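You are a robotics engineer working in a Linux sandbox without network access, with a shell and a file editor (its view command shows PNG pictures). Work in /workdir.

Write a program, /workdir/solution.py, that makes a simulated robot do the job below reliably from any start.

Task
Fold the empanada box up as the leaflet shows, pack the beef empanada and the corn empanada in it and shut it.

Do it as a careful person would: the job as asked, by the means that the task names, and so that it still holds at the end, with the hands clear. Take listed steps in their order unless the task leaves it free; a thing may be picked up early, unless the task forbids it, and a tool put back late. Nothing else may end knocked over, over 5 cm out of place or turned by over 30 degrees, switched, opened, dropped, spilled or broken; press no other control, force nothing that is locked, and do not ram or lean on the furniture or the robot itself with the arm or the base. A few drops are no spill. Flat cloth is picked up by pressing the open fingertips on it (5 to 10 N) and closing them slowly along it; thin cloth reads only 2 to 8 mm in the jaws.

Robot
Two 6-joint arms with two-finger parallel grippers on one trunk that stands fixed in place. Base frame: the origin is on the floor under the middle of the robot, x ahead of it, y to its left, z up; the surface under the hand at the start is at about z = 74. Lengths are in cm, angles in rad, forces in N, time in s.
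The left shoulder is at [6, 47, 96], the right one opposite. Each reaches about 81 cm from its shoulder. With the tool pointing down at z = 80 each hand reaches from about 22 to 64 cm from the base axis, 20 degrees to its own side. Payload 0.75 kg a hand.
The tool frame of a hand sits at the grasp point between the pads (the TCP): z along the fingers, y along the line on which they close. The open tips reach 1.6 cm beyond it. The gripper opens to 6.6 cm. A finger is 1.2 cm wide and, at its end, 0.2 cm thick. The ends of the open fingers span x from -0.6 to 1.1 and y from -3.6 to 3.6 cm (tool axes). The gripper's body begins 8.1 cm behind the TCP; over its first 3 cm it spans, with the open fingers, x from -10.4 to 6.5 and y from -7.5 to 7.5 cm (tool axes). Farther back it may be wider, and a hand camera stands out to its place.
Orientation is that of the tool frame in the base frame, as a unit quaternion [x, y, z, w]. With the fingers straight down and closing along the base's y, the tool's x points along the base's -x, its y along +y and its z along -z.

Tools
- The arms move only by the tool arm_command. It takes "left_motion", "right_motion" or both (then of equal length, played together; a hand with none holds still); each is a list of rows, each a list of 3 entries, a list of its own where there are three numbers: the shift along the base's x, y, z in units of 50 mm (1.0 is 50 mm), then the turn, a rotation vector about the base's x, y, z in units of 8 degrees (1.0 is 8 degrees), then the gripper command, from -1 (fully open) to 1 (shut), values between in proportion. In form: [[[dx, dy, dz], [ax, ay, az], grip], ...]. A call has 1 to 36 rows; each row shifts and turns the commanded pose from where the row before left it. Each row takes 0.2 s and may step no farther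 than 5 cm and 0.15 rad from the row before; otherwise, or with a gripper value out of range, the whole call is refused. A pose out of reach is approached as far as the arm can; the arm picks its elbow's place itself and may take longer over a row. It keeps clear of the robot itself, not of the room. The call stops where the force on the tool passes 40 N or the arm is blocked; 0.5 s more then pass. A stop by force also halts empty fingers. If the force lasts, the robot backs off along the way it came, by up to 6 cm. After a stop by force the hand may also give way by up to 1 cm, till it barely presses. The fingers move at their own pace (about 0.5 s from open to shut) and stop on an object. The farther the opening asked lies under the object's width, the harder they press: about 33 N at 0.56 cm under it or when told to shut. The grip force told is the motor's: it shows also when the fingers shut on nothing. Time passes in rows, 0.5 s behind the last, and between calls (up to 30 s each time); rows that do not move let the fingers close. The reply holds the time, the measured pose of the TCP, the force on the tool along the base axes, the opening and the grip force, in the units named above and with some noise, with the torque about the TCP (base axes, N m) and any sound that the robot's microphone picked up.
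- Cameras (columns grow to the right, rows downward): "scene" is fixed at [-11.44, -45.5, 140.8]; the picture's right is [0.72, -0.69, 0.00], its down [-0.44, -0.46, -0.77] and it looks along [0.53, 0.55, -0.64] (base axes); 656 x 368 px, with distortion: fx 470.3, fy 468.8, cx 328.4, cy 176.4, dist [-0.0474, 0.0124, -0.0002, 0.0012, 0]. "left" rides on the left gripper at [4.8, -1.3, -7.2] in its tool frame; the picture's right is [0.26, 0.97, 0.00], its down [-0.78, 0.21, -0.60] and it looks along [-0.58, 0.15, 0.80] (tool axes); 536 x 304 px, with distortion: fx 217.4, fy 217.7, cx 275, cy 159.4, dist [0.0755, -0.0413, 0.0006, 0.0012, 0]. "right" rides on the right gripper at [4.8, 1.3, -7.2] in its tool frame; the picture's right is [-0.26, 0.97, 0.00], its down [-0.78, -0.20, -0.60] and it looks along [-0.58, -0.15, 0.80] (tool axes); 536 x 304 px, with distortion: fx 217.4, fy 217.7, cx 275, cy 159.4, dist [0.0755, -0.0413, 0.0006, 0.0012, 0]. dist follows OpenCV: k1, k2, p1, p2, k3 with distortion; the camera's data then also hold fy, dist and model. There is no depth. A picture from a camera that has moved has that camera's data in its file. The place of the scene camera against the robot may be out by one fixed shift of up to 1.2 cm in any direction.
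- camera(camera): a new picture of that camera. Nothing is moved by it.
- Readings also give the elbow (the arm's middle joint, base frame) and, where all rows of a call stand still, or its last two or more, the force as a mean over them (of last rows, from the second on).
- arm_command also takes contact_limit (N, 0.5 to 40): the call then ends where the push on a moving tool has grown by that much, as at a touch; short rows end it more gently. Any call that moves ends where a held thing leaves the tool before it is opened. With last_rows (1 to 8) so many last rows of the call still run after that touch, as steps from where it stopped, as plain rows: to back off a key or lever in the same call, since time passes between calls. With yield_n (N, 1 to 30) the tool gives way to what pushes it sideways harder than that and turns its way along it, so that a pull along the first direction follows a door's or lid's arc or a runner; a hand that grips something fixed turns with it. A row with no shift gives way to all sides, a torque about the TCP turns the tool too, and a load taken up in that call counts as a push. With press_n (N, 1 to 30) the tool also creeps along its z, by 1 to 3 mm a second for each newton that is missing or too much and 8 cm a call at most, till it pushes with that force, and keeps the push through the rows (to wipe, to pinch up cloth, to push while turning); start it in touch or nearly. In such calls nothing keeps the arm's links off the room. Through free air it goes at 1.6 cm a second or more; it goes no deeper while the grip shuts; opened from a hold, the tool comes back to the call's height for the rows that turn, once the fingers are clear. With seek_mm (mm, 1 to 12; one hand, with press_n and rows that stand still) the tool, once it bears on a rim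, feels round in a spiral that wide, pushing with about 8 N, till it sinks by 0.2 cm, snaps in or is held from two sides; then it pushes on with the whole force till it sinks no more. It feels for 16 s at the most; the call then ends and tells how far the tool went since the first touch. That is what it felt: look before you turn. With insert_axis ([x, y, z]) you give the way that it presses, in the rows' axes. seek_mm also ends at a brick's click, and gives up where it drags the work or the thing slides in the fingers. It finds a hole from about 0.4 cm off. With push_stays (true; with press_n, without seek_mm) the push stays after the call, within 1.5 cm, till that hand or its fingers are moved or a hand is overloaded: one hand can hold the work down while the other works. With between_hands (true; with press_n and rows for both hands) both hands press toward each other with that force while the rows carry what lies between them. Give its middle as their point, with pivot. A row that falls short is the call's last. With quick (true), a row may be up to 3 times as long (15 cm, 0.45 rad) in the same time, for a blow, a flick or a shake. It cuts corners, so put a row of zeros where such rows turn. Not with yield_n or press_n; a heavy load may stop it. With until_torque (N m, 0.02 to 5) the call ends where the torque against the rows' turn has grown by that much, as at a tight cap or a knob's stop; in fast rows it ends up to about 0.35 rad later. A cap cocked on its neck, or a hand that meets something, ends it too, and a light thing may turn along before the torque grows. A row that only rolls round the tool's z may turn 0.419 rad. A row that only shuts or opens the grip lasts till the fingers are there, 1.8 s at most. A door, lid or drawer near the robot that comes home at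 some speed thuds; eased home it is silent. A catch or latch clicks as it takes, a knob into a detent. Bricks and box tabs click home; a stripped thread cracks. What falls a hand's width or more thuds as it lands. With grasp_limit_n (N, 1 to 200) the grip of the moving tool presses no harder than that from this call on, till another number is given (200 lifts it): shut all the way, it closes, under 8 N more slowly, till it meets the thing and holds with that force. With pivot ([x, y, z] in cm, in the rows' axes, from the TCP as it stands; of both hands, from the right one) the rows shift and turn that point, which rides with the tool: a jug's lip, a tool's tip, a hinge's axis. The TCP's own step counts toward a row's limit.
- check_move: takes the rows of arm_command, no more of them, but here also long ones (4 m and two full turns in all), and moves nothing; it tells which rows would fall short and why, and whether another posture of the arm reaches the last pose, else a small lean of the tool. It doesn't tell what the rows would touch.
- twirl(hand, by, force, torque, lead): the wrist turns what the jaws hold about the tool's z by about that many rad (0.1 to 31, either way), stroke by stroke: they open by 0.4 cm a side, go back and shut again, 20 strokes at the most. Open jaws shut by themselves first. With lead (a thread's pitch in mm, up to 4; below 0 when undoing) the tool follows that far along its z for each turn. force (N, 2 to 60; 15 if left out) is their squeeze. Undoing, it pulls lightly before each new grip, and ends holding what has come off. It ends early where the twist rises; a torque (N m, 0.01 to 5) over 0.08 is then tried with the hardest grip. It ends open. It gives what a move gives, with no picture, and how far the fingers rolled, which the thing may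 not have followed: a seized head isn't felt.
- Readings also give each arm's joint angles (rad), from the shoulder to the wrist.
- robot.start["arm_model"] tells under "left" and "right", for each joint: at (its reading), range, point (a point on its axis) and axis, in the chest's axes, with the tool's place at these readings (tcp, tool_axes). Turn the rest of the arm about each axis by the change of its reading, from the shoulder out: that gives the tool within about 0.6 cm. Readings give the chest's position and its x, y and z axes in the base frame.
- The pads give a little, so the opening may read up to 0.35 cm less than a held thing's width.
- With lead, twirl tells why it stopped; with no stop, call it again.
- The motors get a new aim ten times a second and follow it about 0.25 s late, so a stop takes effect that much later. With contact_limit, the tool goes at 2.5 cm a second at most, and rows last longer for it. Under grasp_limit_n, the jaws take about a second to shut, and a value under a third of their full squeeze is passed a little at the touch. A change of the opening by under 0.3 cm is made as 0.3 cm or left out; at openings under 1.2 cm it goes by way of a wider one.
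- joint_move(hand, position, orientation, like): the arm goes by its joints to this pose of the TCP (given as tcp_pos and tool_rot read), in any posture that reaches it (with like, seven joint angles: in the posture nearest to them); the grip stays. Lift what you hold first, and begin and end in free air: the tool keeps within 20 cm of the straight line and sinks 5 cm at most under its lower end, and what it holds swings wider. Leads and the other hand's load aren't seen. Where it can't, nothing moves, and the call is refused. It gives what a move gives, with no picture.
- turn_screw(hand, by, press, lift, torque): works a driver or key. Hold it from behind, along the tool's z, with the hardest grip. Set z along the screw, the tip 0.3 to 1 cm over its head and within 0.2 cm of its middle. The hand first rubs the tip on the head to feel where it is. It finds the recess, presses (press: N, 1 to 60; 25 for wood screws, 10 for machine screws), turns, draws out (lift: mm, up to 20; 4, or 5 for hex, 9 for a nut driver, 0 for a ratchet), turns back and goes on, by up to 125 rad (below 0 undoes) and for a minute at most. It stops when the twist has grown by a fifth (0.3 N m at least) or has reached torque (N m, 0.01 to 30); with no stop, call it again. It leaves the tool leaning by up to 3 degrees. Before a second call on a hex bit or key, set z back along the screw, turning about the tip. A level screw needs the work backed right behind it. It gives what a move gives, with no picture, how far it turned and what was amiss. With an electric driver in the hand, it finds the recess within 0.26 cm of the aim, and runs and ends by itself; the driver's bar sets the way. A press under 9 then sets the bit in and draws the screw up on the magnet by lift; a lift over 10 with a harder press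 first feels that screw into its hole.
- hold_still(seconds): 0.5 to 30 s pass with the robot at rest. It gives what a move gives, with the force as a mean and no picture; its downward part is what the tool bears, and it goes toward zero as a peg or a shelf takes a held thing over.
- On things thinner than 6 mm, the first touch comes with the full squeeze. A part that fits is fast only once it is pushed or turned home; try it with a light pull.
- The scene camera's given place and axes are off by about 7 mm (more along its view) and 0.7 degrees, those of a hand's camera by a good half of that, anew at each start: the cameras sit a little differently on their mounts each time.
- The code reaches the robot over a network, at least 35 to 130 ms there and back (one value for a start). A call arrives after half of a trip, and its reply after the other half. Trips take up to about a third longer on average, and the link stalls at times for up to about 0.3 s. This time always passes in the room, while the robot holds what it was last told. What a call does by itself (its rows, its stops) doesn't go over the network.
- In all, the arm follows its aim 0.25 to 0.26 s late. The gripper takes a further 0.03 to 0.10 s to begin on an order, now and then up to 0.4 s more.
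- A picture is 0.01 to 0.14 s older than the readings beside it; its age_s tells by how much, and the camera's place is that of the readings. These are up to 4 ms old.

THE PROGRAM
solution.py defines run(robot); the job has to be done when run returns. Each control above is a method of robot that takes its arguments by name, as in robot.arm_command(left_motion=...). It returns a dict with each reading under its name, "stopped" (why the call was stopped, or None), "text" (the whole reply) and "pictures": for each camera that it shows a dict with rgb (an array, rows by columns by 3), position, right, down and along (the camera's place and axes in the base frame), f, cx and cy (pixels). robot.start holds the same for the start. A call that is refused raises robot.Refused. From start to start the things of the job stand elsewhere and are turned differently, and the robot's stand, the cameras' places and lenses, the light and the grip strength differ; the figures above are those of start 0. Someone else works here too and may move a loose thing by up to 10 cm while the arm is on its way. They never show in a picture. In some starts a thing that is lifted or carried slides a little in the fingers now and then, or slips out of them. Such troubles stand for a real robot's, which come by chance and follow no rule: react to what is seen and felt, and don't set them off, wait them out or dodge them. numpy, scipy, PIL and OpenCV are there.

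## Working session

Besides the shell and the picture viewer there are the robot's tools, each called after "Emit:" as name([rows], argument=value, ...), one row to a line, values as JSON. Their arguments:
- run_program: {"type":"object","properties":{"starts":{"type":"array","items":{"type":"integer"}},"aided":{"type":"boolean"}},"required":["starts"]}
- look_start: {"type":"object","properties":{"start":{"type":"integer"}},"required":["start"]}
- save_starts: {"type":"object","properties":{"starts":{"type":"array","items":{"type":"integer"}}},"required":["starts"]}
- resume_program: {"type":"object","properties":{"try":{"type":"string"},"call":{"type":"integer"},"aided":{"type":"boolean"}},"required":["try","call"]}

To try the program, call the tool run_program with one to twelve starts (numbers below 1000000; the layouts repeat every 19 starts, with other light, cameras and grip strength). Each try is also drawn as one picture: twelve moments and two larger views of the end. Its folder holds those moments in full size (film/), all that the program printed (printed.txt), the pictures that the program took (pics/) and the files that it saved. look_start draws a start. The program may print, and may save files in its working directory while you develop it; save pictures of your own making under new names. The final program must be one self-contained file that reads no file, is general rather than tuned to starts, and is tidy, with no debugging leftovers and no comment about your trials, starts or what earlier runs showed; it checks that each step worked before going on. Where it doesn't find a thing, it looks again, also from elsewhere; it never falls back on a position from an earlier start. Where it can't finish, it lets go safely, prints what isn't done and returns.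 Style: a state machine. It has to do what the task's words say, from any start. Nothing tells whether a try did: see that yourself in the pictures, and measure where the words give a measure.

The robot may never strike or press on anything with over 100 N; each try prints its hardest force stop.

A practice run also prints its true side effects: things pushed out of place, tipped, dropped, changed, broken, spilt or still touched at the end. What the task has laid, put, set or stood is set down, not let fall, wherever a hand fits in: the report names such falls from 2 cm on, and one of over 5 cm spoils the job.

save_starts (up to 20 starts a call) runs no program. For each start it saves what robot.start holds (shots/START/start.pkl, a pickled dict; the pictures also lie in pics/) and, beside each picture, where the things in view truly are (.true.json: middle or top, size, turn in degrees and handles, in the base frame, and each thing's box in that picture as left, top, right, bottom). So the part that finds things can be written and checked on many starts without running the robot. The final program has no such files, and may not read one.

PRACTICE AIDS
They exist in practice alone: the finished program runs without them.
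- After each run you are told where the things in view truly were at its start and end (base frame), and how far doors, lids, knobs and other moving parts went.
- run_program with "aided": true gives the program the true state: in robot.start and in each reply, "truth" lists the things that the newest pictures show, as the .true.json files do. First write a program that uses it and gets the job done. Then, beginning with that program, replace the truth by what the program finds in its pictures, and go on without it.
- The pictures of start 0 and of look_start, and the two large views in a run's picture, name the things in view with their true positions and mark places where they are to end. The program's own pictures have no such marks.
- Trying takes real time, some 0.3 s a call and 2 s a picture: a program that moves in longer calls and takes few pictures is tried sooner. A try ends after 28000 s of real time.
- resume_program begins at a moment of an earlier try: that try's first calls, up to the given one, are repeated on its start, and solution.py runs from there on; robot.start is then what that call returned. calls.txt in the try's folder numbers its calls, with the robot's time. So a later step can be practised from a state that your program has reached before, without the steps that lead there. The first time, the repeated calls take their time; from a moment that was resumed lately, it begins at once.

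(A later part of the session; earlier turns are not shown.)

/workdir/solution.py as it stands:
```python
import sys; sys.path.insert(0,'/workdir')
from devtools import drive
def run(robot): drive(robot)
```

Emit:
run_program(starts=[0,7], aided=true)

```text
start 0: the program ran to its end; ended at 1214 s after 399 calls; force stops 7, the hardest at 44 N; side effects: none; picture: runs/056_start0/film.png
truly, at the start (base frame, cm): empanada box middle [41.8, 21.8, 74.1], turned 164.0 degrees; beef empanada middle [34.4, -21.6, 76.1], turned 32.0 degrees; empanada box inside top [41.7, 21.7, 74.3], turned 164.0 degrees; corn empanada middle [38.7, -30.7, 76.1], turned 17.0 degrees; serving board middle [36.5, -26.1, 74.4], turned 25.0 degrees; empanada box lid flap middle [34.0, -5.3, 74.1], turned to 0.0 degrees (shut 90.0, open 0.0); empanada box left lid wing middle [45.4, 0.4, 74.1], turned to 0.0 degrees (shut 90.0, open 0.0); empanada box lid middle [36.5, 3.3, 74.1], turned to 0.0 degrees (shut 90.0, open 0.0); empanada box right back ear middle [29.1, 15.2, 74.1], turned to 0.0 degrees (shut 90.0, open 0.0); empanada box back wall middle [39.1, 12.3, 74.1], turned to -0.0 degrees (shut 90.0, open 0.0); empanada box right lid wing middle [27.3, 5.6, 74.1], turned to 0.0 degrees (shut 90.0, open 0.0); empanada box right side middle [31.8, 24.7, 74.1], turned to 0.0 degrees (shut 90.0, open 0.0); empanada box left back ear middle [49.1, 9.5, 74.1], turned to 0.0 degrees (shut 90.0, open 0.0); empanada box left side middle [51.8, 19.0, 74.1], turned to 0.0 degrees (shut 90.0, open 0.0); empanada box front wall middle [44.5, 31.4, 74.1], turned to -0.0 degrees (shut 90.0, open 0.0); empanada box right front ear middle [34.6, 34.5, 74.1], turned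 to -0.0 degrees (shut 90.0, open 0.0)
truly, at the end (base frame, cm): empanada box middle [33.9, 17.1, 74.1], turned 179.0 degrees; beef empanada middle [34.4, -21.6, 76.1], turned 32.0 degrees; empanada box inside top [33.9, 16.9, 74.3], turned 179.0 degrees; corn empanada middle [38.7, -30.7, 76.1], turned 17.0 degrees; empanada box wall top middle [34.1, 27.5, 78.0], turned to 57.2 degrees (shut 90.0, open 0.0); empanada box inner wall middle [34.1, 25.3, 79.1], turned to 49.4 degrees (shut 90.0, open 0.0); empanada box right front ear middle [28.4, 24.9, 76.7], turned to 81.3 degrees (shut 90.0, open 0.0); empanada box front wall middle [34.1, 26.2, 75.9], turned to 50.6 degrees (shut 90.0, open 0.0); serving board middle [36.5, -26.1, 74.4], turned 25.0 degrees; empanada box left front ear middle [39.8, 24.8, 76.8], turned to 80.1 degrees (shut 90.0, open 0.0); empanada box right side middle [25.5, 17.2, 76.4], turned to 82.7 degrees (shut 90.0, open 0.0); empanada box lid flap middle [33.5, -11.1, 75.5], turned to 0.1 degrees (shut 90.0, open 0.0); empanada box left side middle [42.4, 17.0, 76.4], turned to 81.2 degrees (shut 90.0, open 0.0); empanada box right back ear middle [27.9, 9.8, 76.7], turned to 88.9 degrees (shut 90.0, open 0.0); empanada box left back ear middle [39.8, 9.6, 76.8], turned to 89.1 degrees (shut 90.0, open 0.0); empanada box back wall middle [33.8, 7.2, 74.3], turned to 4.9 degrees (shut 90.0, open 0.0)
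truly, parts that move: empanada box lid flap turns from 90 (shut) to 0 (open) degrees: 0 at the start, 0 to 0.1 on the way, 0.1 at the end; empanada box left lid wing turns from 90 (shut) to 0 (open) degrees: 0 at the start, 0 to 0.2 on the way, 0.2 at the end; empanada box lid turns from 90 (shut) to 0 (open) degrees: 0 at the start, -1.4 to 2.1 on the way, -1.3 at the end; empanada box right back ear turns from 90 (shut) to 0 (open) degrees: 0 at the start, -7 to 149.7 on the way, 88.9 at the end; empanada box back wall turns from 90 (shut) to 0 (open) degrees: -0 at the start, -1.9 to 25.7 on the way, 4.9 at the end; empanada box right lid wing turns from 90 (shut) to 0 (open) degrees: 0 at the start, 0 to 0.2 on the way, 0.2 at the end; empanada box right side turns from 90 (shut) to 0 (open) degrees: 0 at the start, 0 to 139 on the way, 82.7 at the end; empanada box left back ear turns from 90 (shut) to 0 (open) degrees: 0 at the start, -2.1 to 150 on the way, 89.1 at the end
front: the inner wall is not in the fingers
front: stopped in row 6 (left hand): the force on the tool passed its limit at 44 N (the readings are from after the stop); the commanded pose is now the measured one
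front: stopped in row 6 (left hand): the force on the tool passed its limit at 44 N (the readings are from after the stop); the commanded pose is now the measured one
front: stopped in row 6 (left hand): the force on the tool passed its limit at 43 N (the readings are from after the stop); the commanded pose is now the measured one
front: stopped in row 6 (left hand): the force on the tool passed its limit at 43 N (the readings are from after the stop); the commanded pose is now the measured one
front: stopped in row 6 (left hand): the force on the tool passed its limit at 41 N (the readings are from after the stop); the commanded pose is now the measured one
front: stopped in row 6 (left hand): the force on the tool passed its limit at 41 N (the readings are from after the stop); the commanded pose is now the measured one
front: stopped in row 6 (left hand): the force on the tool passed its limit at 42 N (the readings are from after the stop); the commanded pose is now the measured one
Not done: lock the front wall, lift the lid, fold the wings, fold the flap and raise the back wall, pack the empanadas, shut the box

start 7: the program ran to its end; ended at 1134 s after 318 calls; force stops 1, the hardest at 52 N; side effects: none; picture: runs/056_start7/film.png
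truly, at the start (base frame, cm): empanada box middle [35.9, 8.4, 74.1], turned 9.0 degrees; beef empanada middle [34.5, -17.4, 76.1], turned -12.0 degrees; empanada box inside top [35.9, 8.6, 74.3], turned 9.0 degrees; corn empanada middle [31.2, -26.9, 76.1], turned -27.0 degrees; serving board middle [32.8, -22.1, 74.4], turned -19.0 degrees; empanada box back wall middle [34.3, 18.2, 74.1], turned to -0.0 degrees (shut 90.0, open 0.0); empanada box left side middle [25.6, 6.7, 74.1], turned to 0.0 degrees (shut 90.0, open 0.0); empanada box left back ear middle [24.0, 16.5, 74.1], turned to 0.0 degrees (shut 90.0, open 0.0); empanada box right side middle [46.2, 10.1, 74.1], turned to 0.0 degrees (shut 90.0, open 0.0); empanada box right back ear middle [44.6, 19.9, 74.1], turned to 0.0 degrees (shut 90.0, open 0.0); empanada box front wall middle [37.5, -1.4, 74.1], turned to -0.0 degrees (shut 90.0, open 0.0); empanada box lid middle [32.8, 27.5, 74.1], turned to 0.0 degrees (shut 90.0, open 0.0); empanada box left front ear middle [27.3, -3.3, 74.1], turned to -0.0 degrees (shut 90.0, open 0.0); empanada box wall top middle [38.0, -3.9, 74.1], turned to -0.0 degrees (shut 90.0, open 0.0); empanada box left lid wing middle [23.4, 26.2, 74.1], turned to 0.0 degrees (shut 90.0, open 0.0); empanada box inner wall middle [38.4, -6.4, 74.1], turned to 0.0 degrees (shut 90.0, open 0.0)
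truly, at the end (base frame, cm): empanada box middle [32.5, 21.6, 74.1], turned -179.0 degrees; beef empanada middle [34.5, -17.4, 76.1], turned -12.0 degrees; empanada box inside top [32.5, 21.5, 74.3], turned -179.0 degrees; corn empanada middle [31.2, -26.9, 76.1], turned -27.0 degrees; empanada box wall top middle [32.5, 29.5, 78.8], turned to 64.3 degrees (shut 90.0, open 0.0); empanada box inner wall middle [32.5, 27.3, 80.1], turned to 3.2 degrees (shut 90.0, open 0.0); empanada box right front ear middle [22.4, 29.0, 77.3], turned to 87.7 degrees (shut 90.0, open 0.0); empanada box front wall middle [32.5, 29.6, 76.4], turned to 83.1 degrees (shut 90.0, open 0.0); serving board middle [32.8, -22.1, 74.4], turned -19.0 degrees; empanada box left front ear middle [42.5, 29.2, 77.3], turned to 87.7 degrees (shut 90.0, open 0.0); empanada box right side middle [22.1, 21.5, 74.4], turned to 7.4 degrees (shut 90.0, open 0.0); empanada box left side middle [42.9, 21.7, 74.4], turned to 7.4 degrees (shut 90.0, open 0.0); empanada box right back ear middle [22.6, 14.2, 77.0], turned to 90.6 degrees (shut 90.0, open 0.0); empanada box left back ear middle [42.7, 14.4, 77.0], turned to 89.8 degrees (shut 90.0, open 0.0); empanada box back wall middle [32.6, 11.7, 74.2], turned to 0.0 degrees (shut 90.0, open 0.0); empanada box lid flap middle [32.8, -6.6, 74.2], turned to 0.1 degrees (shut 90.0, open 0.0)
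truly, parts that move: empanada box back wall turns from 90 (shut) to 0 (open) degrees: -0 at the start, -1.8 to 0.3 on the way, 0 at the end; empanada box left side turns from 90 (shut) to 0 (open) degrees: 0 at the start, 0 to 140.5 on the way, 7.4 at the end; empanada box left back ear turns from 90 (shut) to 0 (open) degrees: 0 at the start, -12.7 to 150.2 on the way, 89.8 at the end; empanada box right side turns from 90 (shut) to 0 (open) degrees: 0 at the start, 0 to 132.1 on the way, 7.4 at the end; empanada box right back ear turns from 90 (shut) to 0 (open) degrees: 0 at the start, -0.3 to 151.6 on the way, 90.6 at the end; empanada box front wall turns from 90 (shut) to 0 (open) degrees: -0 at the start, -0 to 136.7 on the way, 83.1 at the end; empanada box lid turns from 90 (shut) to 0 (open) degrees: 0 at the start, -0.1 to 2.6 on the way, -0 at the end; empanada box left front ear turns from 90 (shut) to 0 (open) degrees: -0 at the start, -15.1 to 154.5 on the way, 87.7 at the end
front: stopped in row 3 (left hand): the force on the tool passed its limit at 52 N (the readings are from after the stop); the commanded pose is now the measured one
front: the box is not where it was
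front: the inner wall is not in the fingers
front: the box was not found
front: the box was not found
front: the box was not found
front: the box was not found
front: the box was not found
Not done: lock the front wall, lift the lid, fold the wings, fold the flap and raise the back wall, pack the empanadas, shut the box
```

```bash
cd /workdir; grep -v '^  ' runs/056_start0/log.txt | grep -E '^(==|JOB|MOVE|!!|END)|INSPECT|SURVEY|CHECK' | cut -c1-200
```

```text
== 0 survey t=0 wall=0 cpu=0
33 SURVEY err[0.4, 0.2],0.1  | 41.8,21.8,164  cpu11
== 33 sides t=90 wall=94 cpu=11
MOVE left press [-0.0, 5.0, 0.3] to [37.7, 18.0],164 in 4
35 CHECK_BOX err[0.3, 0.2],-0.0  | 41.8,21.8,164  cpu0
42 INSPECT err[0.3, -0.0],-0.3  | 39.0,19.0,163  cpu1
JOB SideStart back ear- 0.72 right (0, 0, 1, 26) hold ([-3.3, 2.1], 31) at [39.3, 19.0],163 cpu2
44 CHECK_BOX err[0.3, -0.0],-0.3  | 39.0,19.0,163  cpu0
47 CHECK_BOX err[0.4, -0.1],-0.5  | 39.1,19.0,163  cpu0
60 INSPECT err[0.2, 0.1],0.1  | 39.3,18.9,163  cpu1
== 60 sides t=167 wall=204 cpu=15
MOVE left press [-0.0, 5.0, 0.3] to [38.0, 27.0],163 in 5
62 CHECK_BOX err[0.2, 0.1],0.3  | 39.3,18.9,163  cpu0
68 INSPECT err[0.1, 0.1],0.3  | 37.9,25.4,165  cpu1
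JOB Fold side- 0.68 left (5.7, 0, -1, 22) hold ([3.3, 16.6], 20) at [38.0, 25.5],165 cpu2
71 CHECK_BOX err[0.4, -0.0],-0.0  | 37.9,25.4,165  cpu0
74 CHECK_BOX err[0.2, 0.0],0.4  | 37.9,25.4,165  cpu0
84 INSPECT err[0.2, 0.1],0.2  | 37.9,25.4,165  cpu1
== 84 sides t=246 wall=323 cpu=19
MOVE left grip [-8.2, 3.5, 1.8] to [42.6, 17.5],155 in 5
86 CHECK_BOX err[0.1, 0.0],0.6  | 37.9,25.4,165  cpu0
92 INSPECT err[0.2, 0.1],0.4  | 42.4,17.4,155  cpu1
JOB SideStart back ear+ 1.00 right (0, 0, -1, 26) hold ([3.3, 2.1], 31) at [42.6, 17.5],155 cpu4
94 CHECK_BOX err[0.4, 0.0],0.3  | 42.4,17.4,155  cpu0
97 CHECK_BOX err[0.4, -0.2],0.3  | 42.6,17.3,155  cpu0
110 INSPECT err[0.2, 0.1],0.2  | 42.8,17.2,156  cpu1
== 110 sides t=325 wall=438 cpu=24
JOB Fold side+ 0.63 left (-5.7, 0, 1, 22) hold ([-3.3, 16.6], -18) at [43.0, 17.3],156 cpu0
114 CHECK_BOX err[0.2, -0.1],0.0  | 42.8,17.2,156  cpu0
117 CHECK_BOX err[0.4, 0.2],0.2  | 42.8,17.2,156  cpu0
128 INSPECT err[0.3, 0.1],-0.0 Eb+~11(3) | 43.0,17.2,156  cpu2
== 128 sides t=399 wall=537 cpu=26
== 128 ears t=399 wall=537 cpu=26
JOB Ear front ear+ 1.00 left (0, -1) hold ([6.6, 19.5], 5) at [43.3, 17.3],156 cpu0
131 CHECK_BOX err[0.3, 0.0],-0.4 Eb+~11(3) | 43.0,17.2,156  cpu0
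135 CHECK_BOX err[0.2, 0.1],0.1 Eb+~11(3) | 43.0,17.2,156  cpu0
145 INSPECT err[0.3, 0.1],-0.1 Eb+~10(3) | 43.0,17.3,156  cpu2
== 145 ears t=464 wall=642 cpu=29
JOB Ear front ear- 1.00 left (0, -1) hold ([-3.3, 19.5], 5) at [43.3, 17.4],156 cpu0
150 CHECK_BOX err[0.2, 0.0],-0.0 Eb+~10(3) | 43.0,17.3,156  cpu0
153 CHECK_BOX err[0.3, 0.1],-0.1 Eb+~10(3) | 43.0,17.3,156  cpu0
163 INSPECT err[0.3, 0.0],-0.1 Eb+~10(3) | 43.1,17.3,156 F=0.5 cpu1
== 163 ears t=533 wall=755 cpu=32
JOB Ear back ear+ 1.00 left (0, 1) hold ([-3.3, 19.5], -18) at [43.4, 17.3],156 cpu0
166 CHECK_BOX err[0.1, 0.0],-0.1 Eb+~10(3) | 43.1,17.3,156  cpu0
169 CHECK_BOX err[0.3, 0.1],-0.1 Eb+~10(3) | 43.1,17.3,156  cpu0
181 INSPECT err[0.4, 0.2],-0.2  | 43.1,17.3,156  cpu2
== 181 ears t=600 wall=855 cpu=34
MOVE left grip [8.2, 3.5, 1.8] to [39.0, 25.5],176 in 5
184 CHECK_BOX err[0.3, 0.1],-0.1  | 43.1,17.3,156  cpu0
190 INSPECT err[0.4, 0.2],0.7  | 38.9,25.4,175  cpu1
JOB Ear back ear- 1.00 left (0, 1) hold ([3.3, 25.3], 5) at [39.3, 25.6],176 cpu3
193 CHECK_BOX err[0.5, 0.1],0.1  | 38.9,25.4,175  cpu0
196 CHECK_BOX err[0.1, 0.1],0.5  | 39.0,25.4,175  cpu0
206 INSPECT err[0.3, 0.2],-0.3  | 39.0,25.5,176  cpu2
== 206 ears t=689 wall=980 cpu=39
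== 206 front t=689 wall=980 cpu=39
MOVE left grip [8.2, 3.5, 1.8] to [34.8, 19.7],176 in 4
208 CHECK_BOX err[0.2, 0.0],-0.3  | 39.0,25.5,176  cpu0
214 INSPECT err[0.3, 0.1],0.1  | 34.5,19.6,176  cpu1
JOB FrontRoll top 0.64 left (0, 0, 1, 22) hold ([0.0, 5.0], 40) at [34.8, 19.7],176 cpu4
218 CHECK_BOX err[0.4, 0.0],-0.1  | 34.5,19.6,176  cpu0
221 CHECK_BOX err[0.2, 0.1],0.2  | 34.5,19.6,176  cpu0
!! front: Trouble the inner wall is not in the fingers @ front do run perform crease_top
== 230 front t=772 wall=1112 cpu=44
233 INSPECT err[0.3, 0.1],-0.3  | 34.8,19.8,176  cpu3
JOB FrontRoll top 0.64 left (0, 0, 1, 22) hold ([0.0, 5.0], 40) at [35.1, 19.9],176 cpu0
237 CHECK_BOX err[0.3, 0.0],-0.5  | 34.8,19.8,176  cpu0
240 CHECK_BOX err[0.1, 0.1],-0.0  | 34.8,19.9,176  cpu0
264 INSPECT err[0.8, 0.2],1.0 I~56(61) B~-0(4) Ef+~71(82) Ef-~71(82) | 34.4,21.5,179 T=54 cpu3
== 264 front t=869 wall=1277 cpu=52
MOVE left grip [8.2, 3.5, 1.8] to [33.7, 19.7],180 in 2
266 CHECK_BOX err[0.5, 0.1],0.7 B~-0(4) Ef+~71(82) Ef-~71(82) | 34.4,21.5,179  cpu0
272 INSPECT err[0.5, 0.3],0.5 B~-0(4) Ef+~71(82) Ef-~71(82) | 33.5,19.6,-180  cpu1
JOB FrontRoll top 0.64 left (0, 0, 1, 22) hold ([0.0, 5.0], 40) at [34.0, 19.9],180 cpu4
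275 CHECK_BOX err[0.4, 0.1],0.3 B~-0(4) Ef+~71(82) Ef-~71(82) | 33.5,19.6,-180  cpu0
279 CHECK_BOX err[0.3, 0.4],0.4 B~-0(4) Ef+~71(82) Ef-~71(82) | 33.5,19.6,-180  cpu0
!! front: Trouble stopped in row 6 (left hand): the force on the tool passed its limit at 44 N (the readings are from after the stop); the commanded pose is now the measured one @ front do run perform
== 288 front t=929 wall=1358 cpu=56
293 INSPECT err[0.5, 0.4],1.2 T~49(57) I~60(52) B~-0(4) Ef+~71(81) Ef-~71(80) | 33.6,17.5,180  cpu3
JOB FrontRoll top 0.64 left (0, 0, 1, 22) hold ([0.0, 5.0], 40) at [34.1, 17.9],181 cpu0
296 CHECK_BOX err[0.4, 0.1],0.7 T~48(57) I~59(52) B~-0(4) Ef+~71(81) Ef-~71(80) | 33.6,17.5,180  cpu0
300 CHECK_BOX err[0.2, 0.4],0.4 T~50(57) I~58(52) B~-0(4) Ef+~71(81) Ef-~71(80) | 33.6,17.5,180  cpu0
!! front: Trouble stopped in row 6 (left hand): the force on the tool passed its limit at 44 N (the readings are from after the stop); the commanded pose is now the measured one @ front do run perform
== 307 front t=977 wall=1425 cpu=60
310 INSPECT err[0.5, 0.3],1.8 T~48(57) I~58(50) B~-0(5) Ef+~71(81) Ef-~71(80) | 33.7,17.4,179  cpu3
JOB FrontRoll top 0.64 left (0, 0, 1, 22) hold ([0.0, 5.0], 40) at [34.2, 17.7],181 cpu0
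314 CHECK_BOX err[0.6, 0.1],1.0 T~49(57) I~57(50) B~-0(5) Ef+~71(81) Ef-~71(80) | 33.7,17.4,179  cpu0
318 CHECK_BOX err[0.8, 0.8],0.6 T~50(57) I~56(50) B~-0(5) Ef+~71(81) Ef-~71(80) | 33.7,17.4,179  cpu0
!! front: Trouble stopped in row 6 (left hand): the force on the tool passed its limit at 43 N (the readings are from after the stop); the commanded pose is now the measured one @ front do run perform
== 325 front t=1025 wall=1498 cpu=65
330 INSPECT err[0.4, 0.4],1.6 T~49(57) I~57(49) B~0(5) Ef+~71(81) Ef-~71(80) | 33.8,17.3,179  cpu3
JOB FrontRoll top 0.64 left (0, 0, 1, 22) hold ([0.0, 5.0], 40) at [34.2, 17.7],181 cpu0
334 CHECK_BOX err[0.6, 0.2],1.0 T~50(57) I~56(49) B~0(5) Ef+~71(81) Ef-~71(80) | 33.8,17.3,179  cpu0
338 CHECK_BOX err[0.7, 0.7],0.8 T~50(57) I~55(49) B~0(5) Ef+~71(81) Ef-~71(80) | 33.8,17.3,179  cpu0
!! front: Trouble stopped in row 6 (left hand): the force on the tool passed its limit at 43 N (the readings are from after the stop); the commanded pose is now the measured one @ front do run perform
== 345 front t=1074 wall=1568 cpu=69
348 INSPECT err[0.6, 0.4],1.4 T~49(57) I~57(49) B~0(5) Ef+~71(81) Ef-~71(80) | 33.8,17.2,179  cpu3
JOB FrontRoll top 0.64 left (0, 0, 1, 22) hold ([0.0, 5.0], 40) at [34.4, 17.6],180 cpu0
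352 CHECK_BOX err[0.6, 0.2],0.7 T~50(57) I~56(49) B~0(5) Ef+~71(81) Ef-~71(80) | 33.8,17.2,179  cpu0
356 CHECK_BOX err[0.7, 0.7],0.4 T~50(57) I~55(49) B~0(5) Ef+~71(81) Ef-~71(80) | 33.9,17.3,179  cpu0
!! front: Trouble stopped in row 6 (left hand): the force on the tool passed its limit at 41 N (the readings are from after the stop); the commanded pose is now the measured one @ front do run perform
== 363 front t=1121 wall=1639 cpu=73
366 INSPECT err[0.5, 0.3],1.3 T~49(57) I~57(49) B~0(5) Ef+~71(81) Ef-~71(80) | 33.9,17.3,179  cpu3
JOB FrontRoll top 0.64 left (0, 0, 1, 22) hold ([0.0, 5.0], 40) at [34.4, 17.6],180 cpu0
370 CHECK_BOX err[0.6, 0.2],0.6 T~50(57) I~56(49) B~0(5) Ef+~71(81) Ef-~71(80) | 33.9,17.3,179  cpu0
374 CHECK_BOX err[0.8, 0.7],0.4 T~50(57) I~56(49) B~0(5) Ef+~71(81) Ef-~71(80) | 33.9,17.3,179  cpu0
!! front: Trouble stopped in row 6 (left hand): the force on the tool passed its limit at 41 N (the readings are from after the stop); the commanded pose is now the measured one @ front do run perform
== 381 front t=1167 wall=1705 cpu=77
384 INSPECT err[0.5, 0.3],1.2 T~49(57) I~57(49) B~0(5) Ef+~71(81) Ef-~71(80) | 34.0,17.2,179  cpu3
JOB FrontRoll top 0.64 left (0, 0, 1, 22) hold ([0.0, 5.0], 40) at [34.5, 17.5],180 cpu0
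388 CHECK_BOX err[0.5, 0.3],0.6 T~50(57) I~56(49) B~0(5) Ef+~71(81) Ef-~71(80) | 34.0,17.2,179  cpu0
392 CHECK_BOX err[0.7, 0.7],0.3 T~50(57) I~55(49) B~0(5) Ef+~71(81) Ef-~71(80) | 34.0,17.2,179  cpu0
!! front: Trouble stopped in row 6 (left hand): the force on the tool passed its limit at 42 N (the readings are from after the stop); the commanded pose is now the measured one @ front do run perform
END front t=1214 wall=1763 cpu=81
```

```bash
cd /workdir && grep -v '^  ' runs/056_start7/log.txt | grep -E '^(==|JOB|MOVE|!!|END)|INSPECT|SURVEY' | cut -c1-200
```

```text
== 0 survey t=0 wall=0 cpu=0
29 SURVEY err[-0.2, -0.6],0.3  | 35.9,8.4,9  cpu11
== 29 sides t=86 wall=90 cpu=11
MOVE left press [-0.0, 5.0, 0.3] to [37.2, 11.8],9 in 3
38 INSPECT err[-0.1, -0.6],-0.5  | 37.4,12.0,11  cpu1
JOB SideStart front ear- 0.70 right (0, 0, -1, 14) hold ([-3.3, -0.8], -18) at [37.3, 11.4],11 cpu2
56 INSPECT err[0.0, -0.6],-0.5  | 37.5,11.9,11  cpu1
== 56 sides t=162 wall=202 cpu=15
MOVE left press [-0.0, 5.0, 0.3] to [40.5, 13.3],11 in 3
64 INSPECT err[0.4, -0.5],-0.0  | 39.9,13.0,10  cpu1
JOB Fold side- 0.86 right (-5.7, 30, -1, 22) hold ([6.6, 2.1], -18) at [40.3, 12.5],10 cpu2
78 INSPECT err[0.0, -0.5],0.3 Ef-~10(-3) | 40.1,12.9,10  cpu1
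== 78 sides t=233 wall=301 cpu=19
MOVE left grip [-8.2, 3.5, 1.8] to [43.1, 18.4],150 in 15
86 INSPECT err[0.3, -0.8],-0.1 Ef-~10(-3) | 43.3,19.6,150  cpu1
JOB SideStart back ear+ 0.82 right (0, 0, -1, 26) hold ([3.3, 2.1], 31) at [43.6, 18.8],150 cpu5
105 INSPECT err[0.0, -0.7],-0.1 Ef-~9(-3) | 43.6,19.5,151  cpu1
== 105 sides t=315 wall=431 cpu=26
JOB Fold side+ 0.66 left (-5.7, 30, -1, 22) hold ([-3.3, 16.6], -18) at [43.6, 18.8],151 cpu0
121 INSPECT err[0.1, -0.8],-0.0 Ef-~9(-3) | 44.2,19.6,150  cpu2
== 121 sides t=377 wall=515 cpu=28
== 121 ears t=377 wall=515 cpu=28
JOB Ear front ear+ 1.00 left (0, -1) hold ([3.3, 19.5], 5) at [44.3, 18.8],150 cpu0
138 INSPECT err[0.1, -0.8],-0.8 Ef-~9(-3) | 44.1,19.6,151  cpu2
== 138 ears t=442 wall=617 cpu=31
JOB Ear front ear- 1.00 left (0, -1) hold ([-3.3, 19.5], 5) at [44.2, 18.8],150 cpu0
154 INSPECT err[0.1, -0.9],-0.6  | 44.2,19.7,151  cpu1
== 154 ears t=511 wall=725 cpu=33
JOB Ear back ear+ 1.00 left (0, 1) hold ([-3.3, 19.5], -18) at [44.3, 18.8],150 cpu0
172 INSPECT err[0.1, -0.7],-1.0  | 44.4,19.9,151  cpu2
== 172 ears t=579 wall=829 cpu=35
JOB Ear back ear- 0.81 left (0, 1) hold ([3.3, 22.4], 5) at [44.5, 19.2],150 cpu0
188 INSPECT err[0.2, -0.9],0.0  | 44.4,19.9,150 I=0.9 cpu2
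== 188 ears t=651 wall=924 cpu=38
== 188 front t=651 wall=924 cpu=38
MOVE left grip [-8.2, 3.5, 1.8] to [32.6, 21.0],180 in 10
196 INSPECT err[0.1, -0.6],0.2  | 32.5,21.7,-180  cpu1
JOB FrontRoll top 0.58 left (0, 0, 1, 22) hold ([0.0, 5.0], 40) at [32.6, 21.1],180 cpu4
!! front: Trouble stopped in row 3 (left hand): the force on the tool passed its limit at 52 N (the readings are from after the stop); the commanded pose is now the measured one @ front do run perform
== 225 front t=758 wall=1098 cpu=43
230 INSPECT err[-0.0, -0.9],-0.1 F~71(48) T~0(73) Ef+~72(77) Ef-~72(81) | 32.4,21.6,-180  cpu7
JOB FrontRoll top 0.59 left (0, 0, 1, 22) hold ([0.0, 5.0], 40) at [32.4, 20.7],180 cpu0
!! front: Moved the box is not where it was @ front do run call check_box
== 235 front t=792 wall=1137 cpu=50
240 INSPECT err[0.0, -0.6],0.0 Ef+~72(77) Ef-~72(81) | 32.4,21.6,-180  cpu7
JOB FrontRoll top 0.64 left (0, 0, 1, 22) hold ([0.0, 5.0], 40) at [32.4, 21.0],180 cpu0
!! front: Trouble the inner wall is not in the fingers @ front do run perform crease_top
== 256 front t=869 wall=1255 cpu=58
266 INSPECT err[-0.1, -0.7],-1.1 F~48(83) T~71(64) S+~79(7) S-~84(7) Ef+~72(88) Ef-~72(88) | 32.5,21.6,-179  cpu25
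!! front: Trouble the box was not found @ look_again call inspect
== 268 front t=922 wall=1327 cpu=83
278 INSPECT err[-0.1, -0.7],-1.1 F~48(83) T~71(64) S+~79(7) S-~84(7) Ef+~72(88) Ef-~72(88) | 32.5,21.6,-179  cpu24
!! front: Trouble the box was not found @ look_again call inspect
== 280 front t=975 wall=1396 cpu=108
292 INSPECT err[-0.1, -0.7],-1.1 F~48(83) T~71(64) S+~79(7) S-~84(7) Ef+~72(88) Ef-~72(88) | 32.5,21.6,-179  cpu25
!! front: Trouble the box was not found @ look_again call inspect
== 294 front t=1029 wall=1472 cpu=132
304 INSPECT err[-0.1, -0.7],-1.1 F~48(83) T~71(64) S+~79(7) S-~84(7) Ef+~72(88) Ef-~72(88) | 32.5,21.6,-179  cpu24
!! front: Trouble the box was not found @ look_again call inspect
== 306 front t=1081 wall=1545 cpu=156
316 INSPECT err[-0.1, -0.7],-1.1 F~48(83) T~71(64) S+~79(7) S-~84(7) Ef+~72(88) Ef-~72(88) | 32.5,21.6,-179  cpu25
!! front: Trouble the box was not found @ look_again call inspect
END front t=1134 wall=1618 cpu=181
```

```bash
cd /workdir && awk '/^== 206 front/,/^== 264/' runs/056_start0/log.txt | grep -vE '^  |INSPECT|CHECK' | cut -c1-220; echo; awk '/^== 188 front/,/^== 256/' runs/056_start7/log.txt | grep -vE '^  |INSPECT|CHECK' | cut -c1-220
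```

```text
== 206 front t=689 wall=980 cpu=39
MOVE left grip [8.2, 3.5, 1.8] to [34.8, 19.7],176 in 4
209 move_box |l e[0.11,-0.14,0.02] 0.4 F[1,1,3] o0.18/33 | 39.0,25.6,176 B=0 L=0 S+=90 S-=81
210 move_box |l e[-0.09,0.01,0.11] 0.3 F[-1,4,1] o0.18/33 | 34.5,19.6,176 
211 move_box |l e[0.14,0.1,0.05] 0.3 F[0,-1,-3] | 34.5,19.6,176 S+=83
JOB FrontRoll top 0.64 left (0, 0, 1, 22) hold ([0.0, 5.0], 40) at [34.8, 19.7],176 cpu4
219 run |r e[0.21,0.22,0.02] 1.7 F[-0,-0,23] | 34.5,19.6,176 
222 touch_down |l e[0.22,-0.05,-0.05] 0.4 F[1,-1,6] | 34.5,19.6,176 
223 lift_edge |l e[0.18,1.19,-0.04] 1.3 F[0,-2,-3] |r e[0.18,0.24,0] 1.9 F[1,4,26] | 34.5,19.6,176 T=3.7 I=-1.5
224 crease_top |l e[-0.05,1.09,0.12] 1.7 F[3,-3,2] |r e[0.17,0.23,0.02] 1.5 F[-1,-4,25] | 34.5,19.6,176 
225 wait 34.5,19.6,176 I=-1.4
226 crease_top |l e[0.06,-0.22,0.05] 0.3 F[-2,0,1] | 34.5,19.6,176 
!! front: Trouble the inner wall is not in the fingers @ front do run perform crease_top
227 let_go |l e[0.07,0.16,0.04] 0.2 F[1,-0,-2] | 34.5,19.6,176 
228 let_go |r e[0.11,0.21,0.17] 0.4 F[3,7,-3] | 34.8,19.8,176 
== 230 front t=772 wall=1112 cpu=44
JOB FrontRoll top 0.64 left (0, 0, 1, 22) hold ([0.0, 5.0], 40) at [35.1, 19.9],176 cpu0
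238 run |r e[0.13,0.31,0.01] 1.6 F[0,2,22] | 34.8,19.9,176 
241 touch_down |l e[0.22,-0.13,-0.04] 0.3 F[1,-0,7] | 34.8,19.9,176 
242 lift_edge |l e[0.04,0.44,-0.2] 1.0 F[2,-6,-1] |r e[0.12,0.35,-0] 1.7 F[-1,2,26] | 34.8,19.8,176 F=2.5 T=51 I=14
243 crease_top |l e[-0.09,0.34,0.04] 1.0 F[3,-6,2] |r e[0.12,0.34,0.01] 1.7 F[1,2,26] | 34.8,19.8,176 F=8 T=118 I=9 Ef+=79 Ef-=80
244 wait 34.8,19.8,176 F=5.8 T=122 I=8 Ef+=82 Ef-=82
245 crease_top |l e[0.12,-0.15,0.06] 0.3 F[-0,1,2] o0.18/32 | 34.8,19.8,176 F=0.6 T=91 I=5.0 Ef+=72 Ef-=72
246 crease_top |l e[0.13,-0.05,0.09] 0.2 F[-0,1,1] o0.18/33 | 34.8,19.8,176 F=23 T=75 I=0.9 S+=82
247 crease_top |l e[0.08,-0.16,-0.05] 0.4 F[1,0,0] | 34.8,19.8,176 F=11 T=72 I=1.5
248 perform |l e[-0.04,-0.19,0.12] 0.3 F[3,-4,1] | 34.8,19.8,176 F=12
249 perform |l e[-0.04,-0.11,-0.04] 0.4 F[-1,-3,-7] | 34.8,19.8,176 F=31
250 perform |l e[-0,-0.12,0.08] 0.4 F[0,-4,-5] | 34.8,19.8,176 F=56 S+=76 S-=76 Ef+=78 Ef-=78
251 perform |l e[-0.06,-0.13,0.14] 0.3 F[2,-6,2] | 34.8,19.8,176 F=83 T=62 I=0.8 S-=75 Ef+=97 Ef-=98
252 perform |l e[0.08,-0.15,0.21] 0.3 F[-1,-1,3] o4.21/0 | 34.8,19.8,176 T=64 I=0 S+=78 S-=77 Ef+=95 Ef-=96
253 perform |l e[0.04,0.1,0.27] 0.5 F[2,-2,1] o3.93/0 | 34.8,19.8,176 F=89 T=81 I=3.8 S+=86 S-=86 Ef+=107 Ef-=108
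254 perform |l e[-0.34,0.11,0.73] 0.7 F[6,-4,15] o3.93/0 | 34.8,19.8,176 T=93 I=15 S+=91 S-=92 Ef+=98 Ef-=100
255 perform |l e[-0.15,0.08,0.35] 0.4 F[2,-2,3] o3.98/3 | 34.8,19.8,176 T=98 I=37 S+=90 S-=90 Ef+=90 Ef-=90
256 perform |l e[-0.07,0.13,-0.05] 0.8 F[-6,8,-8] o2.76/8 | 34.7,19.9,176 F=87 T=57 I=94 S+=89 S-=89 Ef+=89 Ef-=89
257 perform |l e[0.21,0.51,-0.13] 0.4 F[-5,7,-9] o2.03/32 | 34.6,19.9,177 t1 F=90 T=35 I=125 B=0.6 Ef+=90 Ef-=90
258 perform |l e[0.66,0.88,-0.71] 1.1 F[-2,10,-17] o3.17/4 | 34.3,20.0,179 z3.3 t26 F=89 T=47 I=113 B=26 Eb+=89 Eb-=89
260 run |r e[0.25,-0.3,0.27] 0.9 F[-3,-8,-3] | 34.4,21.5,179 F=48 I=61 B=4.3 L=-0.8 S+=84 S-=84 Ef+=82 Ef-=82
== 264 front t=869 wall=1277 cpu=52

== 188 front t=651 wall=924 cpu=38
MOVE left grip [-8.2, 3.5, 1.8] to [32.6, 21.0],180 in 10
191 move_box |l e[-0,0.13,-0.04] 0.4 F[-1,1,6] o0.18/33 | 44.3,19.9,151 F=0 S-=90
192 move_box |l e[-0,-0.1,0.03] 0.1 F[5,-3,-2] o0.18/33 | 32.5,21.7,-180 
193 move_box |l e[0.14,-0.04,-0.04] 0.2 F[1,-1,-3] | 32.5,21.7,-180 S-=84
JOB FrontRoll top 0.58 left (0, 0, 1, 22) hold ([0.0, 5.0], 40) at [32.6, 21.1],180 cpu4
201 run |r e[0.21,0.32,-0.04] 1.5 F[-1,0,22] | 32.5,21.7,-180 
204 touch_down |l e[0.14,0.03,-0.04] 0.1 F[4,-3,8] | 32.4,21.7,-180 
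205 lift_edge |l e[0.22,0.18,-0.2] 0.5 F[2,-6,1] |r e[0.24,0.34,-0.04] 1.5 F[-2,3,25] | 32.4,21.7,-180 T=50 I=15
206 crease_top |l e[0.02,0.15,-0.09] 0.2 F[4,-9,3] |r e[0.24,0.35,-0.04] 1.7 F[2,3,26] | 32.4,21.7,-180 F=10 T=115 I=9 Ef+=81 Ef-=78
207 wait 32.4,21.7,-180 F=7 T=122 I=8 Ef+=83 Ef-=82
208 crease_top |l e[0.08,-0.11,-0.09] 0.4 F[-0,1,5] o0.19/33 | 32.4,21.7,-180 F=0 T=93 I=4.4 Ef+=72 Ef-=72
209 crease_top |l e[0.09,-0.08,-0.05] 0.3 F[-0,0,1] o0.18/33 | 32.4,21.7,-180 F=23 T=76 I=0 S-=82
210 crease_top |l e[0.15,-0.08,-0.2] 0.3 F[1,-0,2] | 32.4,21.7,-180 F=12 T=72
211 perform |l e[0.02,-0.03,0.05] 0.5 F[2,-4,1] | 32.4,21.7,-180 F=14
212 perform |l e[0.02,0.05,-0.05] 0.5 F[-3,-3,-6] | 32.4,21.7,-180 F=33 S-=81 Ef-=73
213 perform |l e[0.05,0.02,-0.03] 0.3 F[0,-6,-5] | 32.4,21.7,-180 F=56 S+=74 S-=76 Ef+=78 Ef-=79
214 perform |l e[0.03,0.13,0.06] 0.3 F[2,-6,3] | 32.4,21.7,-180 F=86 T=60 S+=73 Ef+=103 Ef-=101
215 perform |l e[0.05,0.05,0.07] 0.6 F[-1,-1,3] o4.21/0 | 32.4,21.7,-180 T=63 S+=75 Ef+=102
216 perform |l e[-0.01,0.16,0.17] 0.6 F[2,-1,2] o3.93/1 | 32.4,21.7,-180 F=91 T=79 I=4.4 S+=86 S-=86 Ef+=114 Ef-=111
217 STOP at key 2 stopped in row 3 (left hand): the force on the tool passed its limit at 52 N (the readings are from after the stop); the commanded pose is now the measured one 32.4,21.7,-180 F=90 T=90 I=9 S+=91 S-=89 E
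217 perform |l e[0,-0,0] 0.0 F[-2,1,1] o3.92/0 | 32.4,21.7,-180  stopped in row 3 (left hand): the force on the tool passed its limit at 52 N (the readings are from after the stop); the commanded pose is now the measured
!! front: Trouble stopped in row 3 (left hand): the force on the tool passed its limit at 52 N (the readings are from after the stop); the commanded pose is now the measured one @ front do run perform play play play
218 let_go |l e[-0.39,0.26,-0.35] 0.7 F[-1,1,-4] o5.93/0 | 32.4,21.7,-180 F=48 T=73 I=4.6 S+=79 S-=84 Ef+=77 Ef-=81
219 let_go |r e[-0.04,-0.09,-0.48] 0.3 F[3,7,-3] | 32.4,21.6,-180 S+=78
220 JUMP left [-0.004, -0.007, 0.021, -0.005, -0.008, 0.008]
223 JUMP right [0.005, 0.001, 0.02, -0.011, -0.022, 0.011]
== 225 front t=758 wall=1098 cpu=43
JOB FrontRoll top 0.59 left (0, 0, 1, 22) hold ([0.0, 5.0], 40) at [32.4, 20.7],180 cpu0
!! front: Moved the box is not where it was @ front do run call check_box
234 let_go |r e[0.06,0.06,0.05] 0.5 F[3,7,-2] | 32.4,21.6,-180 
== 235 front t=792 wall=1137 cpu=50
JOB FrontRoll top 0.64 left (0, 0, 1, 22) hold ([0.0, 5.0], 40) at [32.4, 21.0],180 cpu0
245 run |r e[0.28,0.25,-0.04] 1.0 F[-3,-4,20] | 32.4,21.5,-180 F=47
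248 touch_down |l e[-0.02,-0.08,-0.06] 0.1 F[2,-1,5] | 32.3,21.5,-180 
249 lift_edge |l e[0.1,0.26,-0.34] 0.7 F[-1,-5,-4] |r e[0.32,0.3,-0.04] 1.6 F[2,8,26] | 32.3,21.5,-180 F=92 T=59 I=4.2 S+=77 S-=82 Ef+=110 Ef-=103
250 crease_top |l e[-0.02,-1.57,0.15] 1.4 F[9,-22,17] o6.29/0 |r e[0.28,0.33,-0.07] 1.7 F[1,6,27] | 32.3,21.4,-180 F=129 T=58 I=3.5 S+=34 S-=34 Ef+=154 Ef-=154
251 wait 32.4,21.2,-180 F=137 T=57 I=3.2 S+=12 S-=12 Ef+=142 Ef-=142
252 crease_top |l e[0.18,-0.19,-0.11] 0.5 F[-0,0,1] | 32.4,21.3,-179 F=84 T=64 S+=7 S-=7 Ef+=89 Ef-=89
!! front: Trouble the inner wall is not in the fingers @ front do run perform crease_top
253 let_go |l e[-0.1,0.13,-0.14] 0.3 F[-1,0,-3] | 32.4,21.3,-179 F=83 Ef+=88 Ef-=88
254 let_go |r e[0.09,0.09,0.12] 0.6 F[3,7,-2] | 32.5,21.6,-179 
== 256 front t=869 wall=1255 cpu=58
```

```bash
cd /workdir && cat runs/041_*/log.txt | cut -c1-220 | head -40; sed -n 1,60p runs/041_*/solution.py
```

```text
198 touch_down |l e[0.28,-0.19,-0.01] 0.5 F[2,-1,8] | 30.4,17.9,-177 z0.1 t1 F=-0.9 B=1.2 S+=92 S-=82 Ef+=72 Ef-=72 Eb+=68 Eb-=72
199 lift_edge |l e[0.09,0.23,-0.09] 0.7 F[3,-5,-2] |r e[-0.39,0.32,-0.02] 0.7 F[0,6,25] | 30.4,17.7,-178 F=6 T=43 I=15 B=0 S+=84 Eb+=62
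200 crease_top |l e[-0.13,0.17,0.09] 0.9 F[1,-8,2] |r e[-0.39,0.32,-0.01] 0.5 F[-2,-0,24] | 30.4,17.7,-178 F=9 T=112 I=10 Ef-=73
201 wait 30.4,17.7,-178 T=116 I=8 Ef+=76 Ef-=77
202 crease_top |l e[0.03,-0.08,0.05] 0.3 F[-0,3,3] o0.21/33 | 30.4,17.7,-178 F=0.6 T=89 I=6 Ef+=72 Ef-=73
203 crease_top |l e[0.06,0.02,0.26] 0.1 F[-1,2,-0] o0.18/33 | 30.4,17.7,-178 F=25 T=71 I=1.7 S+=81 S-=80
204 crease_top |l e[0.01,-0.17,0.05] 0.4 F[0,1,1] | 30.4,17.7,-178 F=14 T=68 I=1.4
205 perform |l e[-0.06,-0.01,0.28] 0.6 F[3,-2,2] | 30.4,17.7,-178 F=15
206 perform |l e[-0.04,0.03,0.2] 0.5 F[-0,-2,-7] | 30.4,17.7,-178 F=34
207 perform |l e[-0.07,-0.12,0.16] 0.4 F[-0,-3,-6] | 30.4,17.7,-178 F=55 S+=76 S-=76 Ef+=78 Ef-=78
208 perform |l e[-0,-0.12,0.2] 0.7 F[2,-7,2] | 30.4,17.7,-178 F=82 T=60 I=1.0 S-=75 Ef+=94 Ef-=95
209 perform |l e[0.01,-0.08,0.16] 0.5 F[-1,-1,4] o4.21/0 | 30.4,17.7,-178 T=64 I=0.7 S+=78 S-=78
210 perform |l e[0.01,0.05,0.33] 0.4 F[2,-2,1] o3.93/0 | 30.4,17.7,-178 F=87 T=81 I=4.4 S+=86 S-=85 Ef+=103 Ef-=105
211 perform |l e[-0.24,0.18,0.61] 1.1 F[5,-4,12] o3.93/1 | 30.4,17.7,-178 F=88 T=94 I=14 S+=90 S-=92 Ef+=90 Ef-=98
212 perform |l e[-0.08,0.19,0.29] 0.7 F[1,-2,4] o3.98/2 | 30.4,17.7,-178 F=89 T=98 I=37 S-=90 Ef-=90
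213 STOP at key 2 stopped in row 3 (left hand): the held thing left the tool; the commanded pose is now the measured one 30.4,17.7,-178 F=88 T=97 I=58
214 perform |l e[-0.03,0.13,0.15] 0.3 F[2,-0,0] o2.5/3 | 30.3,17.7,-178 F=89 I=59
215 perform |l e[-0.01,0.42,0.21] 0.7 F[-2,5,-8] o2.16/15 | 30.3,17.7,-178 z0.1 t1 T=93 I=67 B=1.0
216 perform |l e[-0,0.58,0.26] 0.6 F[-1,3,-6] o1.92/26 | 30.3,17.7,-178 z0.1 t1 F=88 T=87 I=76 B=1.1
217 perform |l e[-0.05,0.15,0.21] 0.5 F[-1,3,-7] o0.83/32 | 30.3,17.6,-178 F=90 T=74 I=107 B=0 S+=88 S-=88
218 perform |l e[-0.4,0.37,0.48] 1.2 F[-0,-1,-3] o3.02/0 | 30.3,17.6,-178 F=89 T=81 I=98 S+=89 S-=89 heard: click, click
import sys; sys.path.insert(0,'/workdir')
from exp import *
def run(robot):
    g=start(robot,('035',197))
    job=FrontRoll(g.belief.angles); _,hand,way,h=g.mem['s']; arm,holder=g.arms[hand],g.arms[OTHER[hand]]
    job.perform(g,arm,holder,way)
```

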